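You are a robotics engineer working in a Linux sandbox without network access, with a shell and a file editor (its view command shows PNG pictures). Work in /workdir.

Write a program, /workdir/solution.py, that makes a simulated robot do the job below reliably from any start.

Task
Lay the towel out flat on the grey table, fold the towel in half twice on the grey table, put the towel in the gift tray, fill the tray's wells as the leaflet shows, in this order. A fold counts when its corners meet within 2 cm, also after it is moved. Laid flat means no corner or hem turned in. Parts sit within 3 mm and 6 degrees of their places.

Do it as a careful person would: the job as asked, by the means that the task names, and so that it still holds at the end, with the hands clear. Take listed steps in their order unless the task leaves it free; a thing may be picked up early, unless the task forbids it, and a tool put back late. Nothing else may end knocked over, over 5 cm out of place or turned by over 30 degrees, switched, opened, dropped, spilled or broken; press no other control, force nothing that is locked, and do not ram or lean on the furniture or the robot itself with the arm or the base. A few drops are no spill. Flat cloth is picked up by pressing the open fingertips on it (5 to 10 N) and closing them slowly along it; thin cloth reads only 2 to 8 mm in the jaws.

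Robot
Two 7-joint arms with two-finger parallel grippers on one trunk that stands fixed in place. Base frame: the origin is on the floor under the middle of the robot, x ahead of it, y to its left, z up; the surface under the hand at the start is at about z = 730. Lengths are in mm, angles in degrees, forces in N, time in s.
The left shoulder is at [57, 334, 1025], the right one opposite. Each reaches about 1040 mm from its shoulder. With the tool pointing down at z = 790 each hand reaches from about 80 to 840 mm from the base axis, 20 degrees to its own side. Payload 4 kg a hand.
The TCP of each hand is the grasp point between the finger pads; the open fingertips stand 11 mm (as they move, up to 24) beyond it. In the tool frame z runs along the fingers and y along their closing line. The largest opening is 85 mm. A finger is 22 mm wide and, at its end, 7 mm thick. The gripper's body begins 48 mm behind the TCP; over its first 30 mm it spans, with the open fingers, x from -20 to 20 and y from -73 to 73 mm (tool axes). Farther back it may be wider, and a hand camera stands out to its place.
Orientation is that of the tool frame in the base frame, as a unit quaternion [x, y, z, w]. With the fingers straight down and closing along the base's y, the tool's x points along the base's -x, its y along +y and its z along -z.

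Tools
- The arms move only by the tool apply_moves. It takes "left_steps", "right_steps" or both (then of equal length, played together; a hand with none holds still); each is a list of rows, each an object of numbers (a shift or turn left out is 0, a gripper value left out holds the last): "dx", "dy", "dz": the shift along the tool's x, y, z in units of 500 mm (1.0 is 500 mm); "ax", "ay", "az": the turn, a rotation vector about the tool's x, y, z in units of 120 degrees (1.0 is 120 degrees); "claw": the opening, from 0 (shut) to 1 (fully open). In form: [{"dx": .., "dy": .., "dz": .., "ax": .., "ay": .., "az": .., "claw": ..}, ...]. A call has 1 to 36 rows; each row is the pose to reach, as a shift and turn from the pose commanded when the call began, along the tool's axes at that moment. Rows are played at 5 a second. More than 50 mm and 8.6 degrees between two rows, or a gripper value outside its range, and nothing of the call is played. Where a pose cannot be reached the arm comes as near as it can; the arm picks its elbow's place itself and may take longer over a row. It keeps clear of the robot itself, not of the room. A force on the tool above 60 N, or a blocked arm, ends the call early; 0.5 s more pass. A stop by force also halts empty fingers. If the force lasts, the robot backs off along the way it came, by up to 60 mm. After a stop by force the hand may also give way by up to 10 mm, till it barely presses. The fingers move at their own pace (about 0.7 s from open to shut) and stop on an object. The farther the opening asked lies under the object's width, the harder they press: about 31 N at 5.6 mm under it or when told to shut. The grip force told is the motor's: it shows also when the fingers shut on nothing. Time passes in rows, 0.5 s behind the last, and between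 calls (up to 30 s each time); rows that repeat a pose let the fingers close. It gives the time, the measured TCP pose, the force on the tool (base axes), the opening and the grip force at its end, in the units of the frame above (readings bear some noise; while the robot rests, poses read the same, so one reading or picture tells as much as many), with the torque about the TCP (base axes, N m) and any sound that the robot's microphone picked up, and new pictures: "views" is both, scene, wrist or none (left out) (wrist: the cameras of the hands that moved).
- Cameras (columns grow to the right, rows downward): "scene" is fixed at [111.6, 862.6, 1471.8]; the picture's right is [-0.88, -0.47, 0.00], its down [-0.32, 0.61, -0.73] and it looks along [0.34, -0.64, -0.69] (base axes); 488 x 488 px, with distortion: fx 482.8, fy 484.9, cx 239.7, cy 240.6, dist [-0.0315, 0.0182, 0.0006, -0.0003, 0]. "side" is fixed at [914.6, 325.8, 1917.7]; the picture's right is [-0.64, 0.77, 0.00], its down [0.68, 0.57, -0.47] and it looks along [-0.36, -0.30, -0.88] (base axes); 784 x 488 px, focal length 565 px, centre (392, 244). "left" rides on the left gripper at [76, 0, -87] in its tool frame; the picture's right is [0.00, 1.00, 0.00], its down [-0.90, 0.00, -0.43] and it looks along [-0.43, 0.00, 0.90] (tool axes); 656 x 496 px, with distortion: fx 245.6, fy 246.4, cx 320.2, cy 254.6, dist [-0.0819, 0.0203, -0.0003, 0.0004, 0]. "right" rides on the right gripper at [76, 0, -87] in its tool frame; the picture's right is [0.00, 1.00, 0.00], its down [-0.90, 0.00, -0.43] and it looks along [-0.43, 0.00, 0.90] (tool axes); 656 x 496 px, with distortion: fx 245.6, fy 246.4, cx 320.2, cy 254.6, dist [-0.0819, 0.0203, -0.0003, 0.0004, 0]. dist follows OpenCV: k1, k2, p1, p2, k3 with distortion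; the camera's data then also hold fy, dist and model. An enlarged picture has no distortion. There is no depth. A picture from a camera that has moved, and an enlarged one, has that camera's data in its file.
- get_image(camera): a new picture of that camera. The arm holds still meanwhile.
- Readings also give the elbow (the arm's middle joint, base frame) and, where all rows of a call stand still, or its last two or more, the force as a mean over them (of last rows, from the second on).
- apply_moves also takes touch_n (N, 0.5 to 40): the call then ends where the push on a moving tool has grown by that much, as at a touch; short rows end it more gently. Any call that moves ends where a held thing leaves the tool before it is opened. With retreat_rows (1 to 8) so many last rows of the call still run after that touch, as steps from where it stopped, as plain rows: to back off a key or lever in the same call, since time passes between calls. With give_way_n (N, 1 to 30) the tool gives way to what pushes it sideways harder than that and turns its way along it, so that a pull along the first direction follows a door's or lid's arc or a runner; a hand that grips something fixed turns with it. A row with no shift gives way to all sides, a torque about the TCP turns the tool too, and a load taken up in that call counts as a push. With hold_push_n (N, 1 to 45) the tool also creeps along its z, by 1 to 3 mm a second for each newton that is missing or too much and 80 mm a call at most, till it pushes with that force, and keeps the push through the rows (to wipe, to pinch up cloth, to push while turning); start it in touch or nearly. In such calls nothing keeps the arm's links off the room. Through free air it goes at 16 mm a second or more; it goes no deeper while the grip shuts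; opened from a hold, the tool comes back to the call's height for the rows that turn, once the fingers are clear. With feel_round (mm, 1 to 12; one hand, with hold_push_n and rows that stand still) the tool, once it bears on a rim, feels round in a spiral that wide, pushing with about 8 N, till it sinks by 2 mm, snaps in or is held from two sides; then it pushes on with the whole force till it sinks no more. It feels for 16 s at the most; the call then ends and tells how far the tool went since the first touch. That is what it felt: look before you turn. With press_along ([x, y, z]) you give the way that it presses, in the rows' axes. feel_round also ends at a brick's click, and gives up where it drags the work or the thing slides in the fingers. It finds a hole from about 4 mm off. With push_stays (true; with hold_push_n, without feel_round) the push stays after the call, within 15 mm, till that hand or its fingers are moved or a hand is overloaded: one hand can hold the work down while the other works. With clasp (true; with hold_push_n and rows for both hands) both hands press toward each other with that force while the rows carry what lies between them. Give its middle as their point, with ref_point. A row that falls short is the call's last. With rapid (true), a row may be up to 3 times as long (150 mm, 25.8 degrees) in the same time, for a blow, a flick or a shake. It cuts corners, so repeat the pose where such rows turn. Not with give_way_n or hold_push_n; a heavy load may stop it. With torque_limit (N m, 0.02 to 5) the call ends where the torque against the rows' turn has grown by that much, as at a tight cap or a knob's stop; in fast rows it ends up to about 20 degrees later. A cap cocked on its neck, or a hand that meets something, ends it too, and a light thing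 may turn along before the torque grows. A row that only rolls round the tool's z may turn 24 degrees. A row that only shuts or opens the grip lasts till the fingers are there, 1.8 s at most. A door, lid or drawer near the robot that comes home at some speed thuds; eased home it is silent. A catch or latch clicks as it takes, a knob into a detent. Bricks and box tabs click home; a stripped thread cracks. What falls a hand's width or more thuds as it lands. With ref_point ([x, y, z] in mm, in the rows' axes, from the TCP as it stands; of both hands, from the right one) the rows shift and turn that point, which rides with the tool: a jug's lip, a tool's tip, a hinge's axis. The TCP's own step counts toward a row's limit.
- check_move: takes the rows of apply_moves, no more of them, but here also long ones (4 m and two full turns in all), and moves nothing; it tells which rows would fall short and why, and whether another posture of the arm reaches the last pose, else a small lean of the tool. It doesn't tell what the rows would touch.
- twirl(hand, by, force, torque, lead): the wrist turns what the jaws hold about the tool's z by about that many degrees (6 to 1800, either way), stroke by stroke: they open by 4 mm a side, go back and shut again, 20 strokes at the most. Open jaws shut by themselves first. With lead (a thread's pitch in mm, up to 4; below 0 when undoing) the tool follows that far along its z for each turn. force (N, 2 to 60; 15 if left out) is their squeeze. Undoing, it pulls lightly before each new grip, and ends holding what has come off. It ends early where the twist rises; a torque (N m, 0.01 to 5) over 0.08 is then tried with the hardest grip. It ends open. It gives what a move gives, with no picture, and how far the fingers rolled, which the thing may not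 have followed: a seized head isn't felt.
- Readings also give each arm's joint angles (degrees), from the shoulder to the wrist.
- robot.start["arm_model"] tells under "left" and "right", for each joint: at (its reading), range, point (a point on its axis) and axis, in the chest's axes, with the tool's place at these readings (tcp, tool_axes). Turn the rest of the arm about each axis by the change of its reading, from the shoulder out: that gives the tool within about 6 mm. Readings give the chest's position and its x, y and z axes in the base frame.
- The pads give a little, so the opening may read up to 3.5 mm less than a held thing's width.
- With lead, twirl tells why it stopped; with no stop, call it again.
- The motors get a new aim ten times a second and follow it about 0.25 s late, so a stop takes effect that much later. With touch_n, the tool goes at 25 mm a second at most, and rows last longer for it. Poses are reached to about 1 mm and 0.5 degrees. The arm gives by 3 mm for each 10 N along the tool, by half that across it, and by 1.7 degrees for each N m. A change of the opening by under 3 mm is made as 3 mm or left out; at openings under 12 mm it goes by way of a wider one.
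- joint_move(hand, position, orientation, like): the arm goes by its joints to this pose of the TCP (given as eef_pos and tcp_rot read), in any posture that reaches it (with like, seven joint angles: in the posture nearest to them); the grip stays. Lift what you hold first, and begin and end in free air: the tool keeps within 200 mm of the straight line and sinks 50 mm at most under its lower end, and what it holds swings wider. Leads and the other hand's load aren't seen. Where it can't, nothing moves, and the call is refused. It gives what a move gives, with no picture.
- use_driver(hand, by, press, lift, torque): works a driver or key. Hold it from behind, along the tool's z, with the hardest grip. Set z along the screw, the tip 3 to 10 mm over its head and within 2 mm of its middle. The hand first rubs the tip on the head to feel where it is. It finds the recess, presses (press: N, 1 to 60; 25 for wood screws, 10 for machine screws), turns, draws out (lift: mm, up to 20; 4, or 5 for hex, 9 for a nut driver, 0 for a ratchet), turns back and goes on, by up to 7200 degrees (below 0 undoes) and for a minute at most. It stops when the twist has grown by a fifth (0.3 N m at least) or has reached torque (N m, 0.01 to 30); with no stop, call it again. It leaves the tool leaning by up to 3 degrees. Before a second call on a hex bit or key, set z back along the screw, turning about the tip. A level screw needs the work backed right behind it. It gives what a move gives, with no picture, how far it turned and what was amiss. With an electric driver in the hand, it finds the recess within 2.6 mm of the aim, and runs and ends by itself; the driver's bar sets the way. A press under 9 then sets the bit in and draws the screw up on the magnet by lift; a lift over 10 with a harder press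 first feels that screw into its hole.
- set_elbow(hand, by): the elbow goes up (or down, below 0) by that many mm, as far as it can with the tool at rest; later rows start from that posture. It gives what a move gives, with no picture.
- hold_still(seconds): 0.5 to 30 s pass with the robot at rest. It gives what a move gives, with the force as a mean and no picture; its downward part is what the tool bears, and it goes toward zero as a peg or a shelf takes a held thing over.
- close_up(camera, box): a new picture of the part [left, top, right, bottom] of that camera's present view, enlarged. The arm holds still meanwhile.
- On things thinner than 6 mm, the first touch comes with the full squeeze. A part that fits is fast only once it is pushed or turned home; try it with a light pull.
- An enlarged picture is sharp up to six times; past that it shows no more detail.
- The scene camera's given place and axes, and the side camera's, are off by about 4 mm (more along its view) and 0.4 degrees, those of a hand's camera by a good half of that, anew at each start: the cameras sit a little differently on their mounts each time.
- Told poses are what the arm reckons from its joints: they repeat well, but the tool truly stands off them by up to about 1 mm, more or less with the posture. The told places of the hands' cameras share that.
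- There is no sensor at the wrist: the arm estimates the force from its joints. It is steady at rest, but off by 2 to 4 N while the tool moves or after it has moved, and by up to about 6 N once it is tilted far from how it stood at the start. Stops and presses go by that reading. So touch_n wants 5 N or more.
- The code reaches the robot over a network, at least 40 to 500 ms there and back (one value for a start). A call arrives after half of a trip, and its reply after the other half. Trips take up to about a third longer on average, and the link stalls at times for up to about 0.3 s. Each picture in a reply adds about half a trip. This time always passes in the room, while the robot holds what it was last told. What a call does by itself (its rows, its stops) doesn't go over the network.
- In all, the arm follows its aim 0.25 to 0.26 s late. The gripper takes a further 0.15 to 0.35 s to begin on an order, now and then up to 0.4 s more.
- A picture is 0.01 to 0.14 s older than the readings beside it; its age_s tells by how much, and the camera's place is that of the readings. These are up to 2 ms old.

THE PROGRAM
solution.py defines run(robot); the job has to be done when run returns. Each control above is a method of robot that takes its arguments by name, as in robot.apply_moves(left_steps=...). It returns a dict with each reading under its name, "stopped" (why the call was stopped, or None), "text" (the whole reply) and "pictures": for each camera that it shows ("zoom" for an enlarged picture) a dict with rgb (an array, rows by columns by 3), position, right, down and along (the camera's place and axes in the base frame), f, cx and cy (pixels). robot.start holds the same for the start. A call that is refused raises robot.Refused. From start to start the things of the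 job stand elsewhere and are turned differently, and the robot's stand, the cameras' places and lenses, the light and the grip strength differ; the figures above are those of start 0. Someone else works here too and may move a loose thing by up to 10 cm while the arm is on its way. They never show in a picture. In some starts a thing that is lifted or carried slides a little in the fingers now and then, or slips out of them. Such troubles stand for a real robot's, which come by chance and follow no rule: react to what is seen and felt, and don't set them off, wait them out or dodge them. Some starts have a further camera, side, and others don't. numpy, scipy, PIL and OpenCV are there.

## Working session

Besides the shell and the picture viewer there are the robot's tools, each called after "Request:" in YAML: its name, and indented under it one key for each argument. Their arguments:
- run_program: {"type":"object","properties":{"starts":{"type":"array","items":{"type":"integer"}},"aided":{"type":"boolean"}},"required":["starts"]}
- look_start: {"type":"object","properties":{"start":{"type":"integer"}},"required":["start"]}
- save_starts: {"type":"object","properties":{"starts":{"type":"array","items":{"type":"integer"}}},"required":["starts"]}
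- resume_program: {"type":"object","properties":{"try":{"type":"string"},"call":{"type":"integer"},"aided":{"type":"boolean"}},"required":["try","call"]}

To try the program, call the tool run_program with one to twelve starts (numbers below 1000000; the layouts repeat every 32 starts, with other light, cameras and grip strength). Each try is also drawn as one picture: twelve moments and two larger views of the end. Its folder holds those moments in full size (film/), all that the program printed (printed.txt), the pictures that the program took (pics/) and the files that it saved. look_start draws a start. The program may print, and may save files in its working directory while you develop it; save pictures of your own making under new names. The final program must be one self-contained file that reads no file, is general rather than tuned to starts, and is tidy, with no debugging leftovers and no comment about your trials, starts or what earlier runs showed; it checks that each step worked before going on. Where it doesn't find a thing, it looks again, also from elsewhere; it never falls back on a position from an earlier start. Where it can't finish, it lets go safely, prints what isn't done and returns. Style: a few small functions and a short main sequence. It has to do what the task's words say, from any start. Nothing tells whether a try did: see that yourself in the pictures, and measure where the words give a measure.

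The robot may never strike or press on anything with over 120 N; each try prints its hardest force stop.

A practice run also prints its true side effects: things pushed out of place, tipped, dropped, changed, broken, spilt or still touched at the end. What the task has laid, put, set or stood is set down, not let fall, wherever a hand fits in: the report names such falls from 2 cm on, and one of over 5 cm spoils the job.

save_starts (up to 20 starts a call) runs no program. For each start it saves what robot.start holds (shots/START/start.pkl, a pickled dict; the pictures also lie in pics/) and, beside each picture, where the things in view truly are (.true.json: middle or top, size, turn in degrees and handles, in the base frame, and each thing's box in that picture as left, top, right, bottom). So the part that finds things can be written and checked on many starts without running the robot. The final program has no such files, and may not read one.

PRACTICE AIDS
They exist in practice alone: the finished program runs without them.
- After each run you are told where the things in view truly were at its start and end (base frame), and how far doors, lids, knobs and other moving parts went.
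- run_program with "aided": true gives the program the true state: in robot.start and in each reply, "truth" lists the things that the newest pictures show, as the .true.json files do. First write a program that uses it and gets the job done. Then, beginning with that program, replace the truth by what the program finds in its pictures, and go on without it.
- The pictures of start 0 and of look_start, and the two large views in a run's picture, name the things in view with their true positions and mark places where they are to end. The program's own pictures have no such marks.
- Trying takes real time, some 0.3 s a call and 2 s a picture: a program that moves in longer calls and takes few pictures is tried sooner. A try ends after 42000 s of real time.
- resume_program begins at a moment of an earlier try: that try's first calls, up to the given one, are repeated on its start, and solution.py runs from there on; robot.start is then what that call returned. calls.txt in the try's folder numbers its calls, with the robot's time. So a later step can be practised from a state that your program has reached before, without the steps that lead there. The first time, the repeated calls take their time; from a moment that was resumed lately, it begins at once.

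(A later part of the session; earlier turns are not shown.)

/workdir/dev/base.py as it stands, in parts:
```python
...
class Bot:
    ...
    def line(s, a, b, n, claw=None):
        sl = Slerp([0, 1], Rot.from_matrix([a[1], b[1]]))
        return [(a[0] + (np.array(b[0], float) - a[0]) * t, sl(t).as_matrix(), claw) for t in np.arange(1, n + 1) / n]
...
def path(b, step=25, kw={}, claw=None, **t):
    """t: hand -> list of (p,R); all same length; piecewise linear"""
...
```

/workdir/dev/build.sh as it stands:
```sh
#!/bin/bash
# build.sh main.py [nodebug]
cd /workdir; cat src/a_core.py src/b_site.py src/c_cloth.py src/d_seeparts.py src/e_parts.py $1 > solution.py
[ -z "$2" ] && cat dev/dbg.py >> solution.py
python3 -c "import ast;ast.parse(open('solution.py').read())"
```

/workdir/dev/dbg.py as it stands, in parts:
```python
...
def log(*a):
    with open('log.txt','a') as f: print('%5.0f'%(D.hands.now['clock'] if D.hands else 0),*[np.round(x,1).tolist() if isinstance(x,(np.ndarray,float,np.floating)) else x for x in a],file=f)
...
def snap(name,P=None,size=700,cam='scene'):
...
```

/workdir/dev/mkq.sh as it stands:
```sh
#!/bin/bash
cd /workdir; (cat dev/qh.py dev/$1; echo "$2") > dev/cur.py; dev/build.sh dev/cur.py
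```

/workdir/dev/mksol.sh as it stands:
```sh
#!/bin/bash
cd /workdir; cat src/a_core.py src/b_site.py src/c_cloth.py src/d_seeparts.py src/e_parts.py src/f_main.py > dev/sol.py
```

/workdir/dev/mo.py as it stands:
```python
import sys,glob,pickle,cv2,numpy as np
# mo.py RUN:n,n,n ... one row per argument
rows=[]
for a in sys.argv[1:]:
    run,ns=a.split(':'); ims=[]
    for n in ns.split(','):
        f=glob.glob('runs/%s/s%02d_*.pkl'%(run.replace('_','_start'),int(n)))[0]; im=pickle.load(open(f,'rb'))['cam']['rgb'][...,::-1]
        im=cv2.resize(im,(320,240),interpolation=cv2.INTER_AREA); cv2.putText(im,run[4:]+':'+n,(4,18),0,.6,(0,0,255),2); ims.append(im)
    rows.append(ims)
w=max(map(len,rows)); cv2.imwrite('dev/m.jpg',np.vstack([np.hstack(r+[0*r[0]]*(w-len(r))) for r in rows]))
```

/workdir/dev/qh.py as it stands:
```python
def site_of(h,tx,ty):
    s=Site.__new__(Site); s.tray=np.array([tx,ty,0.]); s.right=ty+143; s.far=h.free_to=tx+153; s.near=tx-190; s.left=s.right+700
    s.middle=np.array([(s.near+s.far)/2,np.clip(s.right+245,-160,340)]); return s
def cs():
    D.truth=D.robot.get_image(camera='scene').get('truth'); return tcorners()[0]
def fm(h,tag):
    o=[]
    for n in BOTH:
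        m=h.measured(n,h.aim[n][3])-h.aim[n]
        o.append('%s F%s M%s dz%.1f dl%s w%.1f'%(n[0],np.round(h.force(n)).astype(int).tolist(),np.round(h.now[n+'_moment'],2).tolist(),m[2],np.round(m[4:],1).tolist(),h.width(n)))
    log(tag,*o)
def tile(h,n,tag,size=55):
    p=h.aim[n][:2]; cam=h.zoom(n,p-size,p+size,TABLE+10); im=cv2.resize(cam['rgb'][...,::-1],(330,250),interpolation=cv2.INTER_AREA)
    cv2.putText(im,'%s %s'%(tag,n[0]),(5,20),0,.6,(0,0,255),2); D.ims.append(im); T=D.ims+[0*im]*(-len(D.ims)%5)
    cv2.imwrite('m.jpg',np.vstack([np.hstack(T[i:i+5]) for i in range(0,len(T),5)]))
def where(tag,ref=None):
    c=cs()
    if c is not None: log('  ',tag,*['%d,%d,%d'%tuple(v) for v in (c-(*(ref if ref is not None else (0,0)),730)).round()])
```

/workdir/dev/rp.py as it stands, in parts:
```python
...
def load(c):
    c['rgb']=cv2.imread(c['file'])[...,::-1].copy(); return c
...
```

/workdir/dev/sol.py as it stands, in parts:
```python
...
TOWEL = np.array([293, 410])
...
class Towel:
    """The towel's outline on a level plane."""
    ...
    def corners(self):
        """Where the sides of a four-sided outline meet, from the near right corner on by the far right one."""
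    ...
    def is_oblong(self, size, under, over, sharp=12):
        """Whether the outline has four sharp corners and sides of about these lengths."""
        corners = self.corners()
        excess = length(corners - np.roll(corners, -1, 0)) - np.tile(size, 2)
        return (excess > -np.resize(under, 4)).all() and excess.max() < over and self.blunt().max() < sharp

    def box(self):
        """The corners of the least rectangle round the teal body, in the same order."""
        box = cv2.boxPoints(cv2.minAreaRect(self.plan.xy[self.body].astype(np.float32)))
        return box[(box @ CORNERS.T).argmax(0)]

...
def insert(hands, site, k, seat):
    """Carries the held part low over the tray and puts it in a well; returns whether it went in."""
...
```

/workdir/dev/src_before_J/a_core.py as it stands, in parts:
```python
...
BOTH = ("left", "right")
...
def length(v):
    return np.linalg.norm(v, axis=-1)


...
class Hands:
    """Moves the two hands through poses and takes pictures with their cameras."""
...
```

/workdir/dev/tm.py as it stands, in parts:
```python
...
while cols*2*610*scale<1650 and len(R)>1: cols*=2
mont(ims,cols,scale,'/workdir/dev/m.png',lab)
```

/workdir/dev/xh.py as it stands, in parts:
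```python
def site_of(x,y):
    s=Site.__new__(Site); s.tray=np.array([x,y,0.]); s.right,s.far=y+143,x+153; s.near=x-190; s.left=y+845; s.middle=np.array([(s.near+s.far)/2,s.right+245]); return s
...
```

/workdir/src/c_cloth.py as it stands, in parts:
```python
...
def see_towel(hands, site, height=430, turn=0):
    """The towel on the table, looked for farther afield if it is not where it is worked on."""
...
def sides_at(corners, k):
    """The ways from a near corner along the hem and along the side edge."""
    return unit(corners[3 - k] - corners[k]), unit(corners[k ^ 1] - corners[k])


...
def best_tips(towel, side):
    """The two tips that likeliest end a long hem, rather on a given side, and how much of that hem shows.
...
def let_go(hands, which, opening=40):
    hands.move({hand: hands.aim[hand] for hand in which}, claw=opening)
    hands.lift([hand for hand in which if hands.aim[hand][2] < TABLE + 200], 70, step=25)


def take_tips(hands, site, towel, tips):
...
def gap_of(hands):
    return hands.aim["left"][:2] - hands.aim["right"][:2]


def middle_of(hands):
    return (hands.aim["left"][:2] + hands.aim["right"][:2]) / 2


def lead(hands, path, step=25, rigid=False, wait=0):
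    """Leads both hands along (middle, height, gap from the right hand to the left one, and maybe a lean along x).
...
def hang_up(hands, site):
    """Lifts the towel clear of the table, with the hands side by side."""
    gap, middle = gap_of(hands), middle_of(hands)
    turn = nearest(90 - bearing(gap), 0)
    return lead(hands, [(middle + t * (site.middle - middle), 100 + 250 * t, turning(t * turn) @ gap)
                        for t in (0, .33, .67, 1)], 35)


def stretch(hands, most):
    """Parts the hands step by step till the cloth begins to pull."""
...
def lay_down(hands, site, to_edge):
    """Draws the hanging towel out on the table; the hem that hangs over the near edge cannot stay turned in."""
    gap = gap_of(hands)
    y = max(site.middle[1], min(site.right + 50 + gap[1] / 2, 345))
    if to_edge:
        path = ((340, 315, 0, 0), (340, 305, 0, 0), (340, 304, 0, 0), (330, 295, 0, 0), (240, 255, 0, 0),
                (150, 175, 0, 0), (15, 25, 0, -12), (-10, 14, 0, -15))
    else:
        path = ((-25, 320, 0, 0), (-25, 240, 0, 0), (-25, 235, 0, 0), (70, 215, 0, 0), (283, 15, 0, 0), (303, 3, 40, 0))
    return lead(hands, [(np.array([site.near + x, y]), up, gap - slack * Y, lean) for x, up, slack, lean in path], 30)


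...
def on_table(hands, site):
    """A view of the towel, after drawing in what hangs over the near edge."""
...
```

View /workdir/dev/m.jpg

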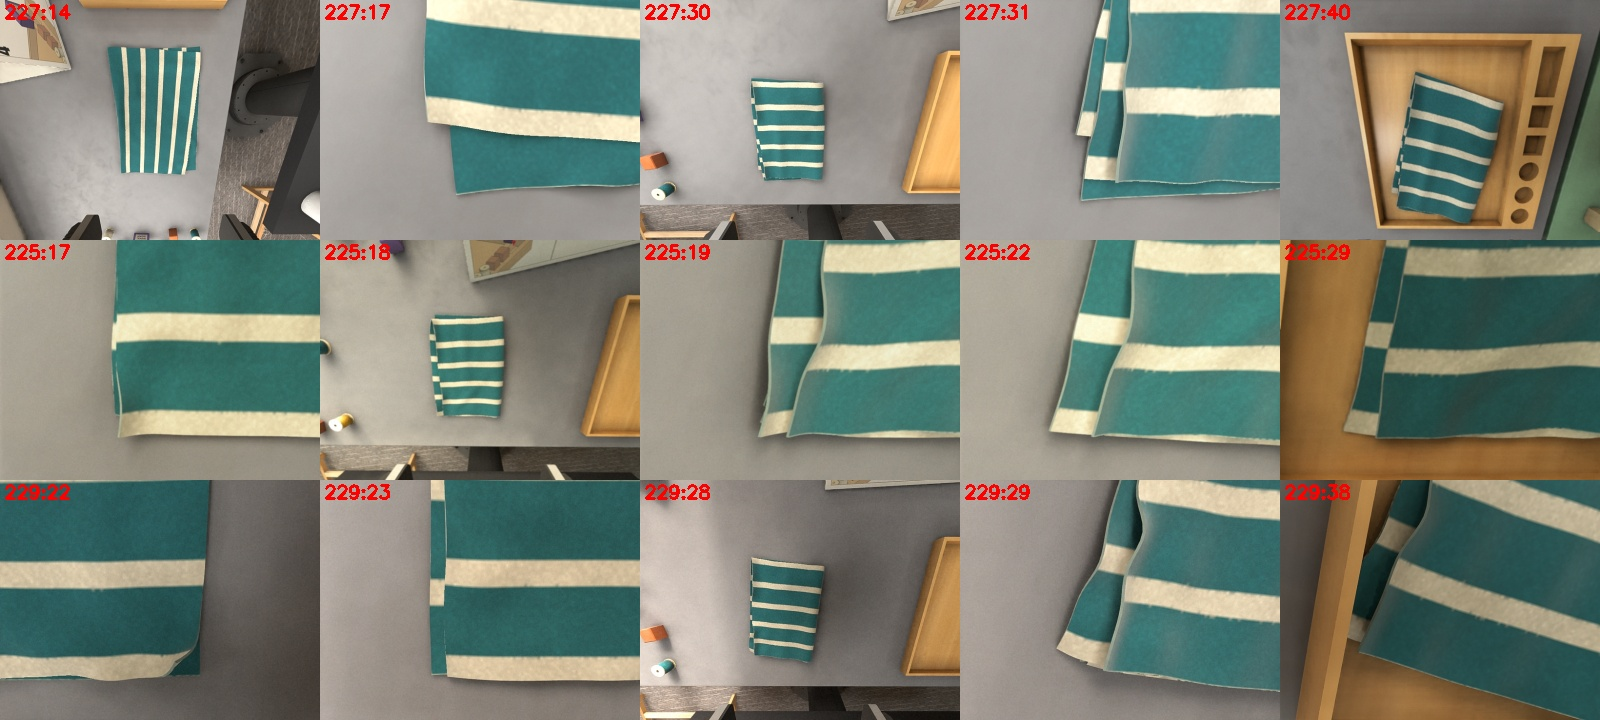

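```bash
cd /workdir; cat > dev/fs.py <<'E'
import sys,re,glob
for d in sys.argv[1:]:
    print('==',d); o=''
    for l in open('runs/%s/log.txt'%d.replace('_','_start')):
        w=l.split()
        if '_towel' in l:
            m=re.search(r'share (\S+) sides \[(.*)\] blunt (\d+)',l); o+=('\n' if o.count('s',o.rfind('\n'))>99 else ' | ')+'%s %s %s'%(w[1][1:].split('_')[0],m[1][m[1][0]=='0':],'b'+m[3] if float(m[1])>.9 else '')+(' '+m[2].replace(' ','') if float(m[1])>.96 else '')
        elif 'hem' in w[1]: o+=' h%s/%s'%(w[2][1:],w[4])
        elif w[1]=='pinch': o+=' P'+','.join(re.findall(r' w (\S+)',l))
        elif w[1]=='stretch': o+=' S'+','.join(w[-2:])
        elif w[1]=='to': o+=' E'
        elif w[1] in('smooth',): o+=' sm'+w[2]
        elif w[1] in('trail','shake_out','draw_in','STOP','SHORT','views','drawn'): o+=' '+w[1][:5]
    print(o)
E
python3 dev/fs.py 166_223 166_231 166_230 166_228
```

```text
== 166_223
 | 04 .20  h.00/250 P10.9,3.6 S9.9,3.1 | 05 .56  h.80/400 P2.9,2.9 S2.3,2.9 E | 06 .73  draw_ | 07 .98 b15 270,392,295,417 h.72/392 P3.1,2.9 S2.9,2.9 E | 08 .79  draw_ | 09 1.00 b15 272,394,296,417 h.72/400 P2.9,3.9 S2.9,2.9 E | 10 .80  draw_ | 11 1.00 b12 272,390,298,421 h.72/395 P2.3,10.9 S2.3,10.9 | 12 .87  h.72/399 P3.6,3.1 S2.9,2.9 E | 13 .80  draw_ | 14 .99 b9 266,391,299,419 h.72/398 P0.0 P0.0 P0.0 P2.3 trail shake | 15 .39  h.40/261 P3.6,4.4 S1.6,4.4 | 16 .65  h.75/398 P4.4,2.9 S4.4,2.9 E | 17 .71  draw_ | 18 .93 b5 h.78/385 P4.4,3.6 S3.6,2.9 E | 19 .70  draw_ | 20 .90  h.75/397 P7.3,3.1 S6.0,2.9 E | 21 .68  draw_ | 22 .89  h.70/414 P3.6,3.6 S2.9,3.1 | 23 .78  h.75/405 P7.3,2.9 S3.6,2.9 E | 24 .70  draw_ | 25 .89  h.75/406 P8.8,2.9 S4.4,2.9 E | 26 .71  draw_ | 27 .91 b4 h.75/401 P0.0 P3.9 trail shake | 28 .37  h.55/275 P8.3,2.9 S3.6,2.9 | 29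 .68  h.85/402 P3.1,7.5 S2.9,3.6 E | 30 .79  draw_ | 31 1.00 b13 294,411,296,401 sm1 | 32 .78  h.72/393 P2.9,6.0 S2.9,3.6 E | 33 .83  draw_ | 34 1.01 b4 295,415,297,401 views P2.9,11.2 | 37 .93 b5 h.72/371 P2.9,2.9 S2.9,2.9 E | 38 .86  draw_ | 39 1.01 b5 291,417,296,399 views P2.9,12.0 | 42 .92 b4
== 166_231
 | 07 .28  h.00/291 P4.7,2.9 S3.6,2.9 | 08 .56  h.72/356 P12.5,4.7 S12.5,2.3 E | 09 .69  draw_ | 10 .89  h.72/351 P8.3,2.9 S3.6,2.9 E | 11 .76  draw_ | 12 .95 b12 h.80/402 P2.9,3.1 S2.9,2.9 | 13 .91 b2 h.85/398 P3.1,4.4 S2.9,3.9 | 14 .73  h.75/400 P5.2,9.1 S4.7,8.8 | 15 .69  h.68/425 P8.3,4.4 S8.3,2.3 E | 16 .65  draw_ | 17 .93 b10 h.78/419 P3.6,8.1 S2.3,2.1 E | 18 .71  draw_ | 19 .97 b15 281,413,296,417 h.70/414 P0.0 P0.0 P0.0 P0.0 P3.1 trail shake | 20 .34  h.00/417 P5.2,4.4 S3.1,4.4 | 21 .45  h.00/473 P3.9,5.2 S3.9,5.2 | 22 .40  h.42/331 P4.4,3.1 S3.9,3.1 | 23 .77  h.70/416 P8.3,3.6 S3.6,3.1 E | 24 .75  draw_ | 25 1.00 b14 293,405,300,415 sm1 sm2 sm3 | 26 .86  h.75/364 P3.9,4.4 S3.6,2.9 | 27 .72  h.80/395 P2.9,3.9 S2.9,2.3 E | 28 .81  draw_ | 29 1.02 b20 298,413,294,421 sm0 sm2 | 30 1.02 b19 297,415,285,422 h.75/417 P3.9,3.1 S2.3,2.9 | 31 .90  h.80/403 P3.9,3.9 S3.6,3.6 | 32 .83  h.78/390 P3.1,2.9 S3.1,2.3 E | 33 .77  draw_ | 34 1.02 b6 294,415,290,415 sm3 | 35 1.02 b5 295,415,293,416 views P2.3,2.9 drawn views P6.8,3.6 | 42 .27  | 47 .27  P8.1,8.3 | 48 .24  | 51 .25 
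== 166_230
 | 05 .21  h.00/237 P3.3,4.8 S3.3,4.8 | 06 .35  h.62/300 P2.9,7.3 S2.9,2.9 | 07 .65  h.60/354 P4.4,2.4 S4.4,2.4 E | 08 .74  draw_ | 09 .95 b3 h.70/397 P2.9,2.9 S2.9,2.9 | 10 .87  h.85/403 P8.8,6.8 S3.3,3.5 E | 11 .74  draw_ | 12 .99 b4 290,409,285,408 h.78/409 P2.9,2.4 S2.9,2.4 | 13 .84  h.72/406 P8.8,6.8 S2.0,2.4 E | 14 .72  draw_ | 15 .91 b5 h.75/411 P2.4,2.9 S2.4,2.9 E | 16 .69  draw_ | 17 .90  h.72/408 P0.0 P0.0 P0.0 P2.0 trail shake | 18 .35  h.70/246 P4.0,3.5 S4.0,3.3 | 19 .41  h.00/339 P8.8,1.1 S3.3,0.9 trail | 20 .39  h.75/293 P2.9,7.7 S2.4,2.9 | 21 .82  h.72/402 P2.4,3.3 S2.4,2.9 E | 22 .76  draw_ | 23 .97 b6 273,397,292,413 h.80/415 P7.3,2.9 S2.4,2.4 E | 24 .73  draw_ | 25 .97 b11 281,405,273,406 h.75/411 P2.9,3.3 S2.9,2.9 E | 26 .74  draw_ | 27 .97 b16 273,404,281,407 h.80/407 P2.9,2.4 S2.4,2.4 | 28 .82  h.80/372 P4.0,2.9 S2.4,2.9 E | 29 .73  draw_ | 30 .92 b22 h.93/399 P9.7,2.4 S9.7,2.4 E | 31 .76  draw_ | 32 .96 b12 h.70/409 P0.0 P0.4 P2.4 trail shake | 33 .39  h.00/376 P8.8,3.5 S4.0,3.5 | 34 .41  h.00/396 P2.9,7.7 S2.9,7.3 | 35 .35 
== 166_228
 | 05 .19  h.00/245 P4.4,2.3 S3.6,2.3 | 06 .42  h.53/310 P4.8,2.3 S4.0,2.3 | 07 .67  h.65/399 P2.9,3.2 S2.9,2.3 E | 08 .69  draw_ | 09 1.00 b7 290,409,295,415 sm1 | 10 1.00 b3 292,408,295,415 views P2.3,2.3 drawn views P4.8,4.8 | 17 .27  | 21 .26  h.00/252 P2.3 trail shake | 22 .36  h.47/385 P4.8,4.8 S4.8,4.8 | 23 .74  h.75/415 P2.3,7.5 S2.3,2.3 E | 24 .81  draw_ | 25 1.01 b6 295,410,296,418 sm0 | 26 1.01 b4 293,412,295,416 views P2.0,2.9 drawn views views | 35 .50  h.00/357 P4.0,3.6 S4.0,3.6 | 36 .28  h.00/356 P5.2,4.4 S5.2,4.0 | 37 .27  h.00/351 P2.0 trail shake | 38 .21  h.00/218 P4.0,11.6 S3.6,4.0 | 39 .22  h.00/261 P4.8,6.8 S4.4,4.0 | 40 .25  h.00/317 P0.8 P0.0 P0.0 P4.0 trail shake | 41 .28  h.00/285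 P3.6,4.4 S2.9,4.4 | 42 .50  h.72/365 P2.9,9.2 S2.9,8.8 | 43 .72 
```

```bash
cd /workdir; python3 dev/mo.py 166_223:7,9,11,14,18 166_223:20,22,27,34,39 166_231:12,13,17,19,25 166_230:9,12,15,17,25
```

```text
(no output)
```

View /workdir/dev/m.jpg

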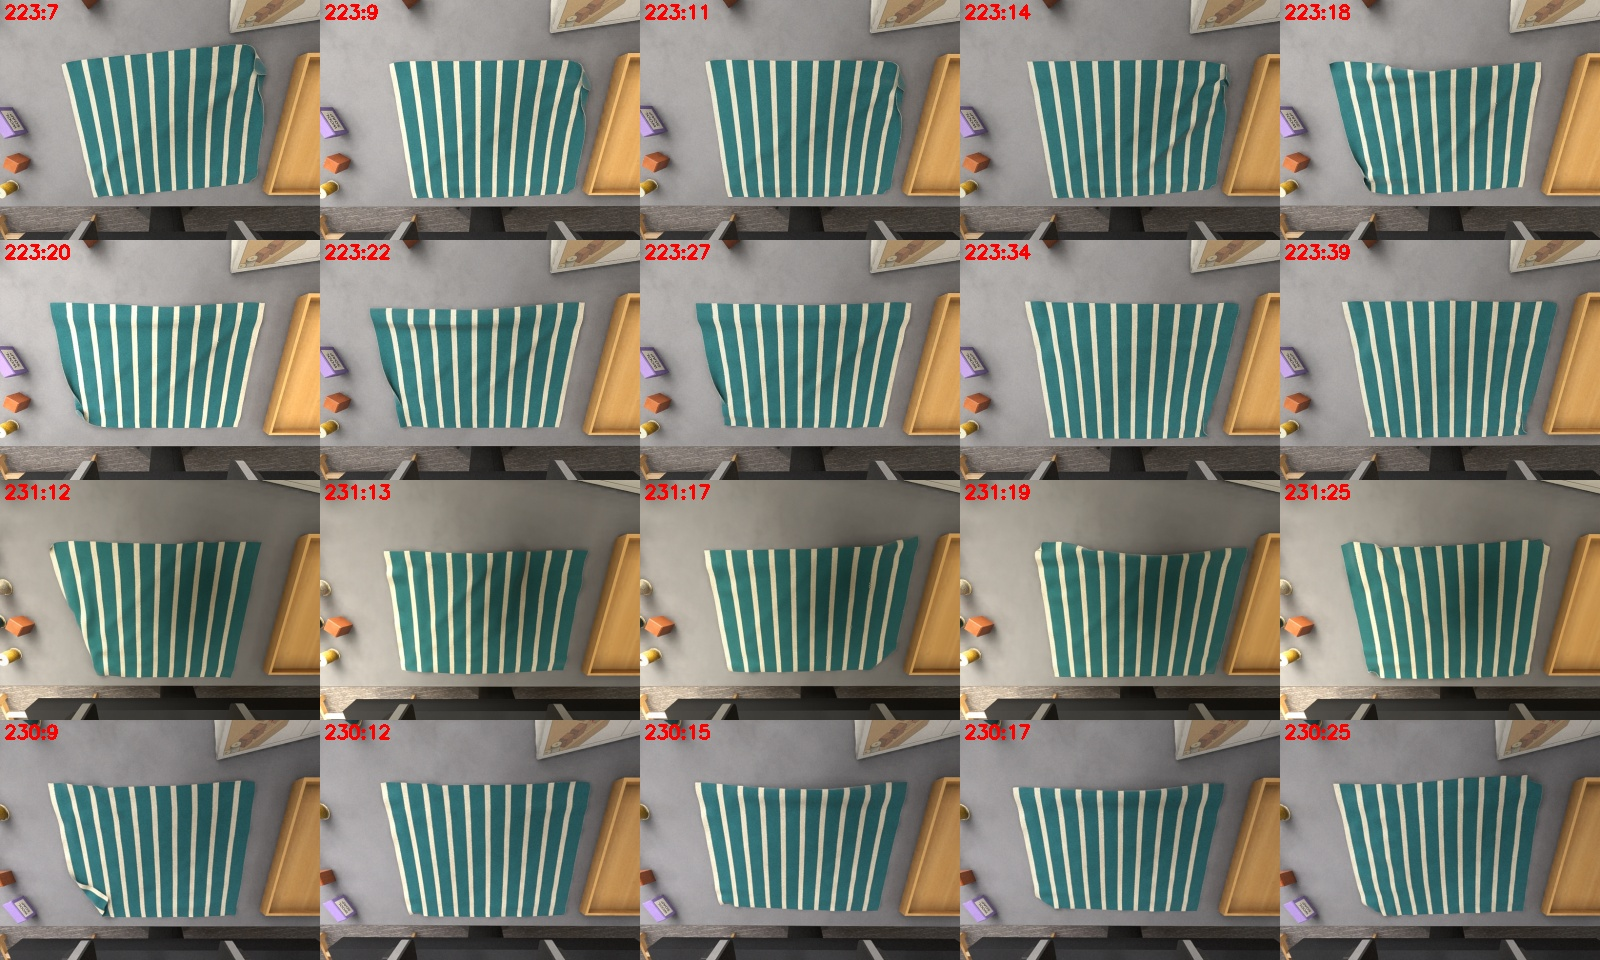

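```bash
cd /workdir; python3 dev/mo.py 166_230:10,11,13,14,16 166_231:14,15,16,18,27; python3 - <<'E'
import pickle,glob,numpy as np
for r,ns in ((230,range(9,18)),(223,range(16,28)),(231,range(12,20))):
    for n in ns:
        D=pickle.load(open(glob.glob('runs/166_start%d/s%02d_*.pkl'%(r,n))[0],'rb')); t=[t for t in D['truth'] if t['name']=='towel'][0]
        print(r,n,' '.join('%d,%d,%d'%tuple(c) for c in np.array(t['own_corners'])-(0,0,730)),t['lies_open'])
E
grep pinch runs/166_start230/log.txt | sed -n 3,9p
```

```text
230 9 563,247,1 565,-157,1 274,-169,9 326,154,14 0.95
230 10 567,207,1 581,-170,1 306,-210,9 289,197,1 0.86
230 11 450,224,1 453,-188,1 229,-193,-68 241,206,-66 0.77
230 12 562,223,1 564,-186,1 273,-195,3 269,213,1 0.99
230 13 564,209,1 495,-178,9 307,-209,3 286,203,1 0.85
230 14 401,232,1 444,-180,1 227,-190,-51 240,212,-56 0.75
230 15 534,233,1 550,-181,1 285,-177,1 299,231,1 0.91
230 16 387,236,1 434,-175,1 223,-186,-61 239,208,4 0.74
230 17 526,237,1 549,-176,1 283,-177,1 324,207,1 0.91
223 16 595,-126,33 570,194,15 423,168,32 445,-219,1 0.63
223 17 460,-163,1 470,239,11 256,199,-43 280,-185,-57 0.72
223 18 580,-165,1 605,237,11 362,206,28 343,-183,1 0.89
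223 19 459,-168,1 448,241,1 257,216,-10 278,-161,-58 0.7
223 20 578,-169,1 579,241,1 397,220,24 343,-165,1 0.87
223 21 461,-169,1 434,241,1 265,221,-48 280,-181,-56 0.69
223 22 579,-170,1 571,241,1 350,233,1 343,-170,1 0.87
223 23 594,-173,2 534,213,1 373,225,1 369,-185,1 0.75
223 24 461,-178,1 445,232,1 287,230,-39 280,-176,-58 0.7
223 25 577,-180,1 582,233,1 357,212,1 345,-174,1 0.85
223 26 459,-184,1 454,230,1 287,213,-48 281,-180,-58 0.73
223 27 577,-183,1 580,231,1 352,207,1 342,-180,1 0.88
231 12 290,191,1 262,-104,3 559,-115,1 548,289,10 0.91
231 13 288,277,1 285,-136,3 518,-133,1 532,251,1 0.87
231 14 361,274,1 374,-137,1 546,-135,3 524,240,1 0.7
231 15 401,288,1 359,-121,1 539,-131,1 542,229,9 0.67
231 16 240,258,-82 251,-112,3 414,-144,1 395,250,1 0.66
231 17 283,265,1 334,-102,1 554,-144,1 532,252,1 0.89
231 18 235,274,-54 250,-126,-80 396,-164,1 447,230,7 0.72
231 19 266,251,1 272,-164,1 536,-164,1 544,230,7 0.94
  135   pinch l(418,186) lean 0 w 4.4 F 9 r(330,-127) lean 0 w 2.4 F 8
  174   pinch l(530,233) lean 0 w 2.9 F 5 r(532,-139) lean 0 w 2.9 F 7
  212   pinch l(319,186) lean 0 w 8.8 F 11 r(333,-188) lean 0 w 6.8 F 9
  252   pinch l(528,207) lean 0 w 2.9 F 5 r(519,-169) lean 0 w 2.4 F 6
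  282   pinch l(320,196) lean 0 w 8.8 F 11 r(333,-186) lean 0 w 6.8 F 10
  321   pinch l(348,222) lean 0 w 2.4 F 8 r(313,-155) lean 0 w 2.9 F 11
  361   pinch l(320,191) lean 0 w 0.0 F 0
```

View /workdir/dev/m.jpg

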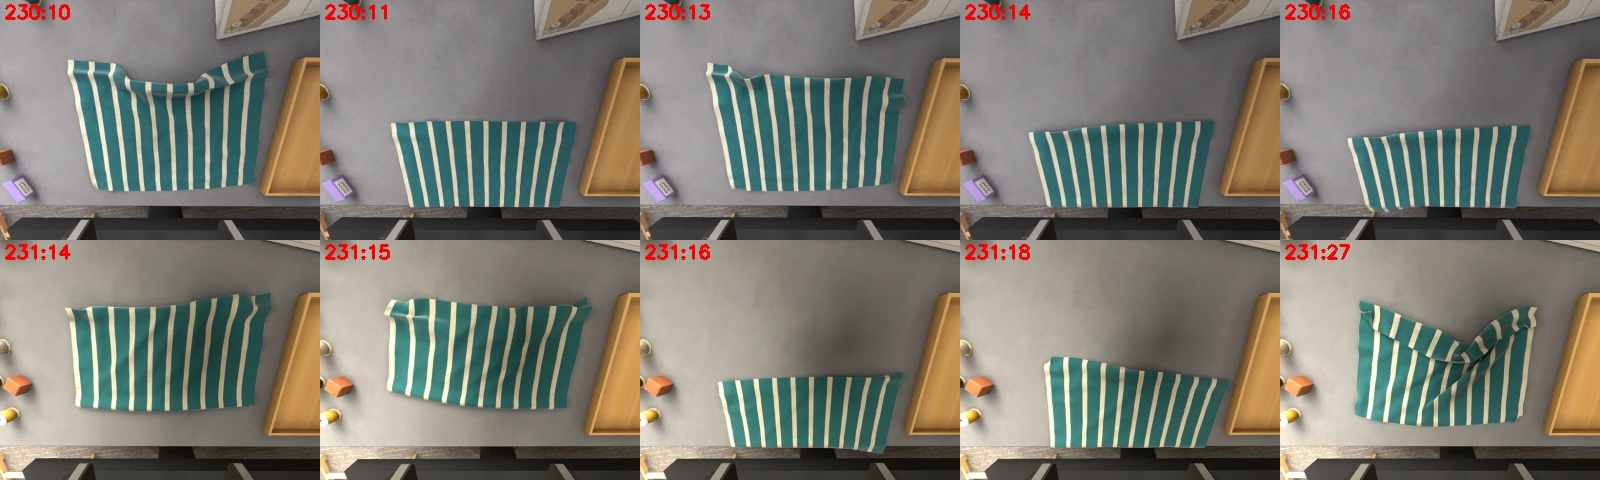

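```bash
cd /workdir; grep -n "site\|s15_towel" runs/166_start230/log.txt; cat > dev/q11.py <<'E'
def run(robot):
    h=Hands(robot); site=site_of(h,*SITE)
    t=see_towel(h,site); tips,_=best_tips(t,-X); take_tips(h,site,t,tips); hang_up(h,site); stretch(h,length(gap_of(h))+5)
    def S(tag,pic=0):
        where(tag,(middle_of(h)[0],0))
        if pic: snap(tag,(*middle_of(h),830),520)
    S('hang',1)
    gap=gap_of(h); y = max(site.middle[1], min(site.right + 50 + gap[1] / 2, 345))
    PRE(h,S)
    for k,(x,up,lean) in enumerate(PATH):
        lead(h,[(np.array([site.near+x,y]),up,gap,lean)],30); S('p%d_%d'%(x,up),k in PICS)
    let_go(h,BOTH); on_table(h,site)
E
dev/mkq.sh q11.py "SITE=(425,-375);PICS=(1,2);PRE=lambda h,S:0;PATH=((340,305,0),(330,295,0),(285,275,0),(240,255,0),(150,175,0),(15,25,-12),(-10,14,-15))"
```

```text
1:    8 site [428.0, -372.0, 0.0] 0.00 235.0 581.0 -229.0 471.0
45:  310 s15_towel #141 share 0.91 sides [280, 413, 258, 409] blunt 5 open 0.91 
```

Request:
resume_program:
  try: "166_start230"
  call: 141
  aided: true

```text
start 230: the program ran to its end; ended at 360 s after 37 calls; force stops 0; side effects: none; picture: runs/167_start230/film.png
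truly, at the start (base frame, mm): towel middle [497.0, -68.0, 756.0], its own corners [[511.0, 44.0, 731.0], [452.0, -47.0, 731.0], [393.0, -111.0, 743.0], [596.0, -40.0, 731.0]], 21% lying open; grey table top [565.0, -45.0, 730.0], turned -90.0 degrees; gift tray top [425.0, -349.0, 735.0], turned -90.0 degrees; cedar block middle [327.0, 319.0, 752.0], turned -8.0 degrees; cedar block middle [381.0, 304.0, 752.0], turned 8.0 degrees; soap bar middle [298.0, 372.0, 752.0], turned 112.0 degrees; teal mending spool middle [658.0, 248.0, 753.0], turned 84.0 degrees; yellow mending spool middle [512.0, 356.0, 753.0], turned -8.0 degrees; cream mending spool middle [717.0, 111.0, 753.0], turned 107.0 degrees; gift tray leaflet middle [734.0, -264.0, 863.0], turned -79.0 degrees; gift tray middle [425.0, -375.0, 745.0], turned -90.0 degrees
truly, at the end (base frame, mm): towel middle [410.0, 22.0, 731.0], its own corners [[560.0, 231.0, 731.0], [559.0, -184.0, 731.0], [266.0, -185.0, 731.0], [264.0, 222.0, 731.0]], 100% lying open; grey table top [565.0, -45.0, 730.0], turned -90.0 degrees; gift tray top [425.0, -349.0, 735.0], turned -90.0 degrees; cedar block middle [376.0, 391.0, 752.0], turned 3.0 degrees; cedar block middle [451.0, 421.0, 752.0], turned 24.0 degrees; soap bar middle [298.0, 372.0, 752.0], turned 112.0 degrees; teal mending spool middle [658.0, 248.0, 753.0], turned 84.0 degrees; yellow mending spool middle [512.0, 356.0, 753.0], turned -8.0 degrees; cream mending spool middle [717.0, 111.0, 753.0], turned 107.0 degrees; gift tray middle [425.0, -375.0, 745.0], turned -90.0 degrees; stretcher middle [480.0, -632.0, 747.0], turned 0.0 degrees; hand wheel middle [300.0, -660.0, 761.0], turned 90.0 degrees; loom beam middle [474.0, -690.0, 743.0],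 turned -90.0 degrees; gift tray leaflet middle [734.0, -264.0, 863.0], turned -79.0 degrees
```

```bash
cd /workdir; cat runs/167*/log.txt; cd runs/167*; python3 -c "
import cv2,glob,numpy as np
cv2.imwrite('/workdir/dev/m.jpg',np.hstack([cv2.imread(f) for f in sorted(glob.glob('s*.jpg')) if 'towel' not in f]))"
```

```text
  311 s01_towel #3 share 0.90 sides [280, 412, 258, 407] blunt 5 open 0.91 
  311   hem 0.72 span 401
  324   pinch l(334,222) lean 0 w 8.4 F 12 r(314,-157) lean 0 w 2.4 F 8
  328   stretch w 3.3 2.4
  328    hang -14,229,116 -24,-184,111 -12,-202,342 -8,199,331
  328   hang z [115, 110, 342, 331]
  330    p340_305 20,230,71 10,-182,64 -10,-200,296 -8,200,286
  332    p330_295 -10,231,61 -28,-182,55 -11,-200,286 -7,200,276
  333    p285_275 -28,231,43 -41,-182,38 -11,-200,266 -8,200,256
  334    p240_255 -25,230,22 -40,-183,19 -11,-201,247 -8,200,236
  336    p150_175 74,219,1 75,-185,1 -11,-201,167 -7,200,156
  339    p15_25 224,225,1 221,-187,1 -11,-201,18 -11,200,8
  340    p-10_14 238,229,1 247,-186,1 -11,-201,8 -11,200,-2
  347 s05_towel #33 share 0.78 sides [228, 412, 226, 402] blunt 3 open 0.82 
  356   draw_in
  360 s06_towel #37 share 1.00 sides [291, 411, 290, 407] blunt 3 open 1.00 
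  360 END real 1332
```

View /workdir/dev/m.jpg

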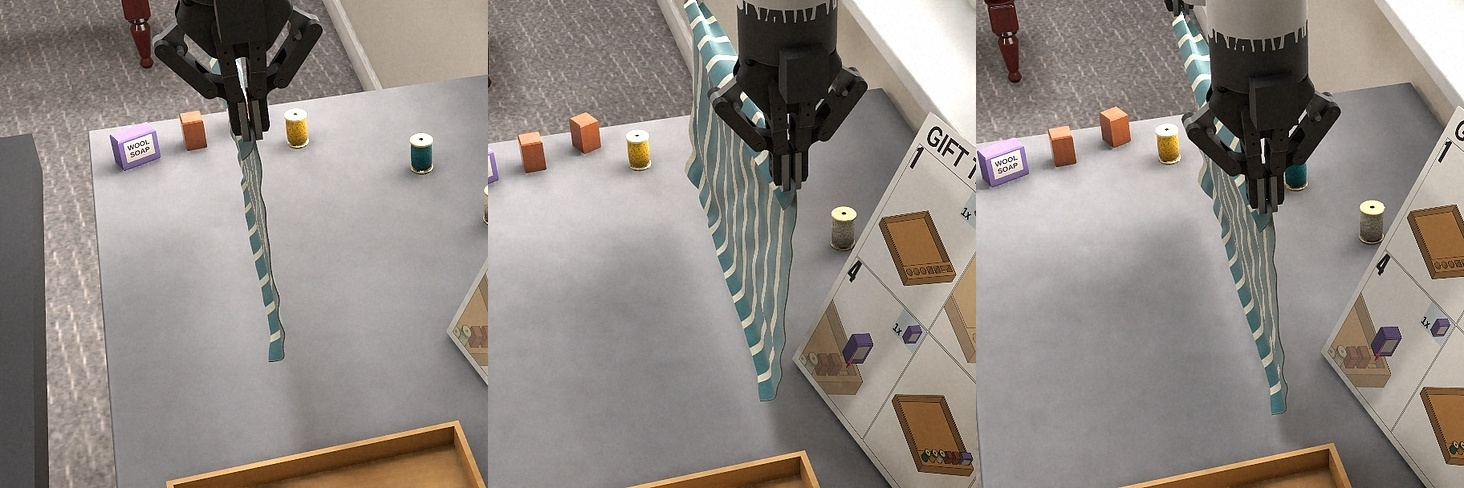

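```bash
cd /workdir; cat > dev/q12.py <<'E'
def run(robot):
    h=Hands(robot); site=site_of(h,*SITE)
    t=see_towel(h,site)
    for PATH in PATHS:
        tips,_=best_tips(t,-X); take_tips(h,site,t,tips); hang_up(h,site); stretch(h,length(gap_of(h))+5)
        where('hang',(middle_of(h)[0],0))
        gap=gap_of(h); y = max(site.middle[1], min(site.right + 50 + gap[1] / 2, 345))
        lead(h,[(np.array([site.near+x,y]),up,gap,lean) for x,up,lean in PATH],30)
        let_go(h,BOTH); t=on_table(h,site)
        if t.share>.98: break
OLD=((340,315,0),(340,305,0),(340,304,0),(330,295,0),(240,255,0),(150,175,0),(15,25,-12),(-10,14,-15))
NEW=((345,315,0),(345,295,0),(345,285,0),(335,272,0),(200,220,0),(130,165,0),(15,25,-12),(-10,14,-15))
E
dev/mkq.sh q12.py "SITE=(425,-375);PATHS=[OLD,NEW,NEW]"; cat > dev/wd.py <<'E'
import sys,glob,pickle; sys.path.insert(0,'dev')
from sol import *
F1=[];F2=[]
for d in sorted(sum([glob.glob('runs/%s*/'%r) for r in sys.argv[1:]],[])):
    prev=None
    for f in sorted(glob.glob(d+'*_towel.pkl')):
        D=pickle.load(open(f,'rb')); t=[t for t in D['truth'] or [] if t['name']=='towel']
        if not t: continue
        o=t[0]['lies_open']; c=np.array(t[0]['own_corners'])
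        if not(.47<o<.56 or .22<o<.3 and np.ptp(c[:,:2],axis=0).max()<60): prev=None; continue
        T=Towel(D['cam'],*D['args'])
        if T.mask is None: continue
        q=T.corners(); s=length(q-np.roll(q,-1,0))
        if o>.4:
            if not T.is_oblong(TOWEL[::-1]/(2,1),20,30): continue
            if prev is None: prev=s; continue
            s=(s+prev)/2; prev=None; c=c[np.argsort(c[:,1])]
            F1.append((f[5:8]+f[14:-10],s[0],s[2],*[(p[np.argmax(p[:,2]),0]-p[np.argmin(p[:,2]),0]) for p in(c[:2],c[2:])]))
        else: F2.append((f[5:8]+f[14:-10],T.ring,T.box(),q,c,D['cam']['position'],T.plan.z))
pickle.dump((F1,F2),open('dev/wd.pkl','wb'))
E
dev/mksol.sh; ls runs | cut -c1-3 | uniq -c | awk '$1>5{print $2}' | tail -8 | tr '\n' ' '; (python3 dev/wd.py 166 159 14 13 > dev/wd.log 2>&1 &)
```

```text
135 139 143 144 145 146 159 166 
```

Request:
resume_program:
  try: "166_start230"
  call: 141
  aided: true

```text
start 230: the program ran to its end; ended at 394 s after 37 calls; force stops 0; side effects: none; picture: runs/168_start230/film.png
truly, at the start (base frame, mm): towel middle [497.0, -68.0, 756.0], its own corners [[511.0, 44.0, 731.0], [452.0, -47.0, 731.0], [393.0, -111.0, 743.0], [596.0, -40.0, 731.0]], 21% lying open; grey table top [565.0, -45.0, 730.0], turned -90.0 degrees; gift tray top [425.0, -349.0, 735.0], turned -90.0 degrees; cedar block middle [327.0, 319.0, 752.0], turned -8.0 degrees; cedar block middle [381.0, 304.0, 752.0], turned 8.0 degrees; soap bar middle [298.0, 372.0, 752.0], turned 112.0 degrees; teal mending spool middle [658.0, 248.0, 753.0], turned 84.0 degrees; yellow mending spool middle [512.0, 356.0, 753.0], turned -8.0 degrees; cream mending spool middle [717.0, 111.0, 753.0], turned 107.0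 degrees; gift tray leaflet middle [734.0, -264.0, 863.0], turned -79.0 degrees; gift tray middle [425.0, -375.0, 745.0], turned -90.0 degrees
truly, at the end (base frame, mm): towel middle [411.0, 18.0, 731.0], its own corners [[560.0, 227.0, 731.0], [561.0, -187.0, 731.0], [266.0, -189.0, 731.0], [268.0, 220.0, 731.0]], 99% lying open; grey table top [565.0, -45.0, 730.0], turned -90.0 degrees; gift tray top [425.0, -349.0, 735.0], turned -90.0 degrees; cedar block middle [376.0, 391.0, 752.0], turned 3.0 degrees; cedar block middle [451.0, 421.0, 752.0], turned 24.0 degrees; soap bar middle [298.0, 372.0, 752.0], turned 112.0 degrees; teal mending spool middle [658.0, 248.0, 753.0], turned 84.0 degrees; yellow mending spool middle [512.0, 356.0, 753.0], turned -8.0 degrees; cream mending spool middle [717.0, 111.0, 753.0], turned 107.0 degrees; gift tray middle [425.0, -375.0, 745.0], turned -90.0 degrees; stretcher middle [480.0, -632.0, 747.0], turned 0.0 degrees; hand wheel middle [300.0, -660.0, 761.0], turned 90.0 degrees; loom beam middle [474.0, -690.0, 743.0], turned -90.0 degrees; gift tray leaflet middle [734.0, -264.0, 863.0], turned -79.0 degrees
```

```bash
cd /workdir; cat runs/168*/log.txt; cat dev/wd.log; ls -la dev/wd.pkl
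```

```text
  311 s01_towel #3 share 0.90 sides [280, 412, 258, 408] blunt 5 open 0.91 
  311   hem 0.72 span 401
  324   pinch l(334,222) lean 0 w 7.9 F 12 r(313,-157) lean 0 w 2.4 F 9
  328   stretch w 3.3 2.4
  328    hang -6,230,116 -24,-183,110 -12,-200,344 -10,198,332
  341 s02_towel #16 share 0.71 sides [221, 412, 188, 405] blunt 3 open 0.74 
  349   draw_in
  353 s03_towel #20 share 0.91 sides [281, 411, 261, 408] blunt 5 open 0.91 
  353   hem 0.72 span 402
  365   pinch l(326,215) lean 0 w 7.9 F 12 r(308,-164) lean 0 w 2.4 F 11
  369   stretch w 3.5 2.4
  369    hang -6,227,113 -22,-186,110 -4,-199,337 -14,212,341
  382 s04_towel #33 share 0.79 sides [235, 413, 225, 408] blunt 3 open 0.82 
  390   draw_in
  394 s05_towel #37 share 1.00 sides [291, 409, 288, 409] blunt 4 open 0.99 
  394 END real 316
-rw-r--r-- 1 agent agent 1766971 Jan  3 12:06 dev/wd.pkl
```

```bash
cd /workdir; python3 - <<'E'
p='src/c_cloth.py'; s=open(p).read()
s=s.replace('''((340, 315, 0, 0), (340, 305, 0, 0), (340, 304, 0, 0), (330, 295, 0, 0), (240, 255, 0, 0),
                (150, 175, 0, 0),''','''((345, 315, 0, 0), (345, 295, 0, 0), (345, 285, 0, 0), (335, 272, 0, 0), (185, 214, 0, 0),
                (125, 162, 0, 0),''')
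s=s.replace('''    """Draws the hanging towel out on the table; the hem that hangs over the near edge cannot stay turned in."""''','''    """Draws the hanging towel out on the table; the hem that hangs over the near edge cannot stay turned in.

    Toward that edge, the lower hem lands at a shallow slope, so that it opens even if it is curled.
    """''')
open(p,'w').write(s)
E
cat > dev/wd2.py <<'E'
import sys,pickle; sys.path.insert(0,'dev')
from sol import *
import matplotlib; matplotlib.use('Agg'); import matplotlib.pyplot as P
F1,F2=pickle.load(open('dev/wd.pkl','rb')); f,a=P.subplots(1,3,figsize=(16,5))
A=np.array([r[1:] for r in F1]); a[0].plot(A[:,2],A[:,0],'r.',A[:,3],A[:,1],'b.'); a[0].grid()
for n,ring,box,q,c,pos,z in F2:
    inward,along=sides_at(box,3); u=(ring-box[3])@along; v=(ring-box[3])@inward; m=(u<35)
    W=np.ptp(v[m]); sp=np.ptp(c[:,:2]@inward); a[1+int(z>740)].plot(sp,W,'r.' if n[:3] in('166','159') else 'b.')
for k in(1,2): a[k].grid(); a[k].set_xlim(0,40); a[k].set_ylim(130,175)
P.tight_layout(); P.savefig('dev/m.png',dpi=70)
E
python3 dev/wd2.py 2>&1 | tail -2
```

```text
    ^^^^^^^^^^^^^^^^^
ModuleNotFoundError: No module named 'matplotlib'
```

```bash
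cd /workdir; cat > dev/plot.py <<'E'
import cv2,numpy as np
def plot(series,xr,yr,step=(5,5),size=450):
    im=np.full((size,size,3),255,np.uint8); f=lambda x,y:(int((x-xr[0])/(xr[1]-xr[0])*size),int(size-(y-yr[0])/(yr[1]-yr[0])*size))
    for x in range(xr[0],xr[1],step[0]): cv2.line(im,f(x,yr[0]),f(x,yr[1]),(210,)*3); cv2.putText(im,str(x),(f(x,0)[0],size-4),0,.4,(0,0,0))
    for y in range(yr[0],yr[1],step[1]): cv2.line(im,f(xr[0],y),f(xr[1],y),(210,)*3); cv2.putText(im,str(y),(2,f(0,y)[1]-12*(y==yr[0])),0,.4,(0,0,0))
    for pts,col in series:
        for x,y in pts: cv2.circle(im,f(x,y),3,col,-1)
    return im
E
cat > dev/wd2.py <<'E'
import sys,pickle; sys.path.insert(0,'dev')
from sol import *
from plot import plot
F1,F2=pickle.load(open('dev/wd.pkl','rb'))
A=np.array([r[1:] for r in F1]); ims=[plot([(A[:,[2,0]],(0,0,255)),(A[:,[3,1]],(255,0,0))],(-30,40),(195,230))]
S=[[[],[]],[[],[]]]
for n,ring,box,q,c,pos,z in F2:
    inward,along=sides_at(box,3); u=(ring-box[3])@along; v=(ring-box[3])@inward; m=(u<35)
    W=np.ptp(v[m]); sp=np.ptp(c[:,:2]@inward); S[int(z>740)][n[:3] in('166','159')].append((sp,W))
ims+=[plot([(s[0],(255,0,0)),(s[1],(0,0,255))],(0,40),(130,175)) for s in S]; cv2.imwrite('dev/m.png',np.hstack(ims))
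E
python3 dev/wd2.py 2>&1 | tail -2
```

```text
(no output)
```

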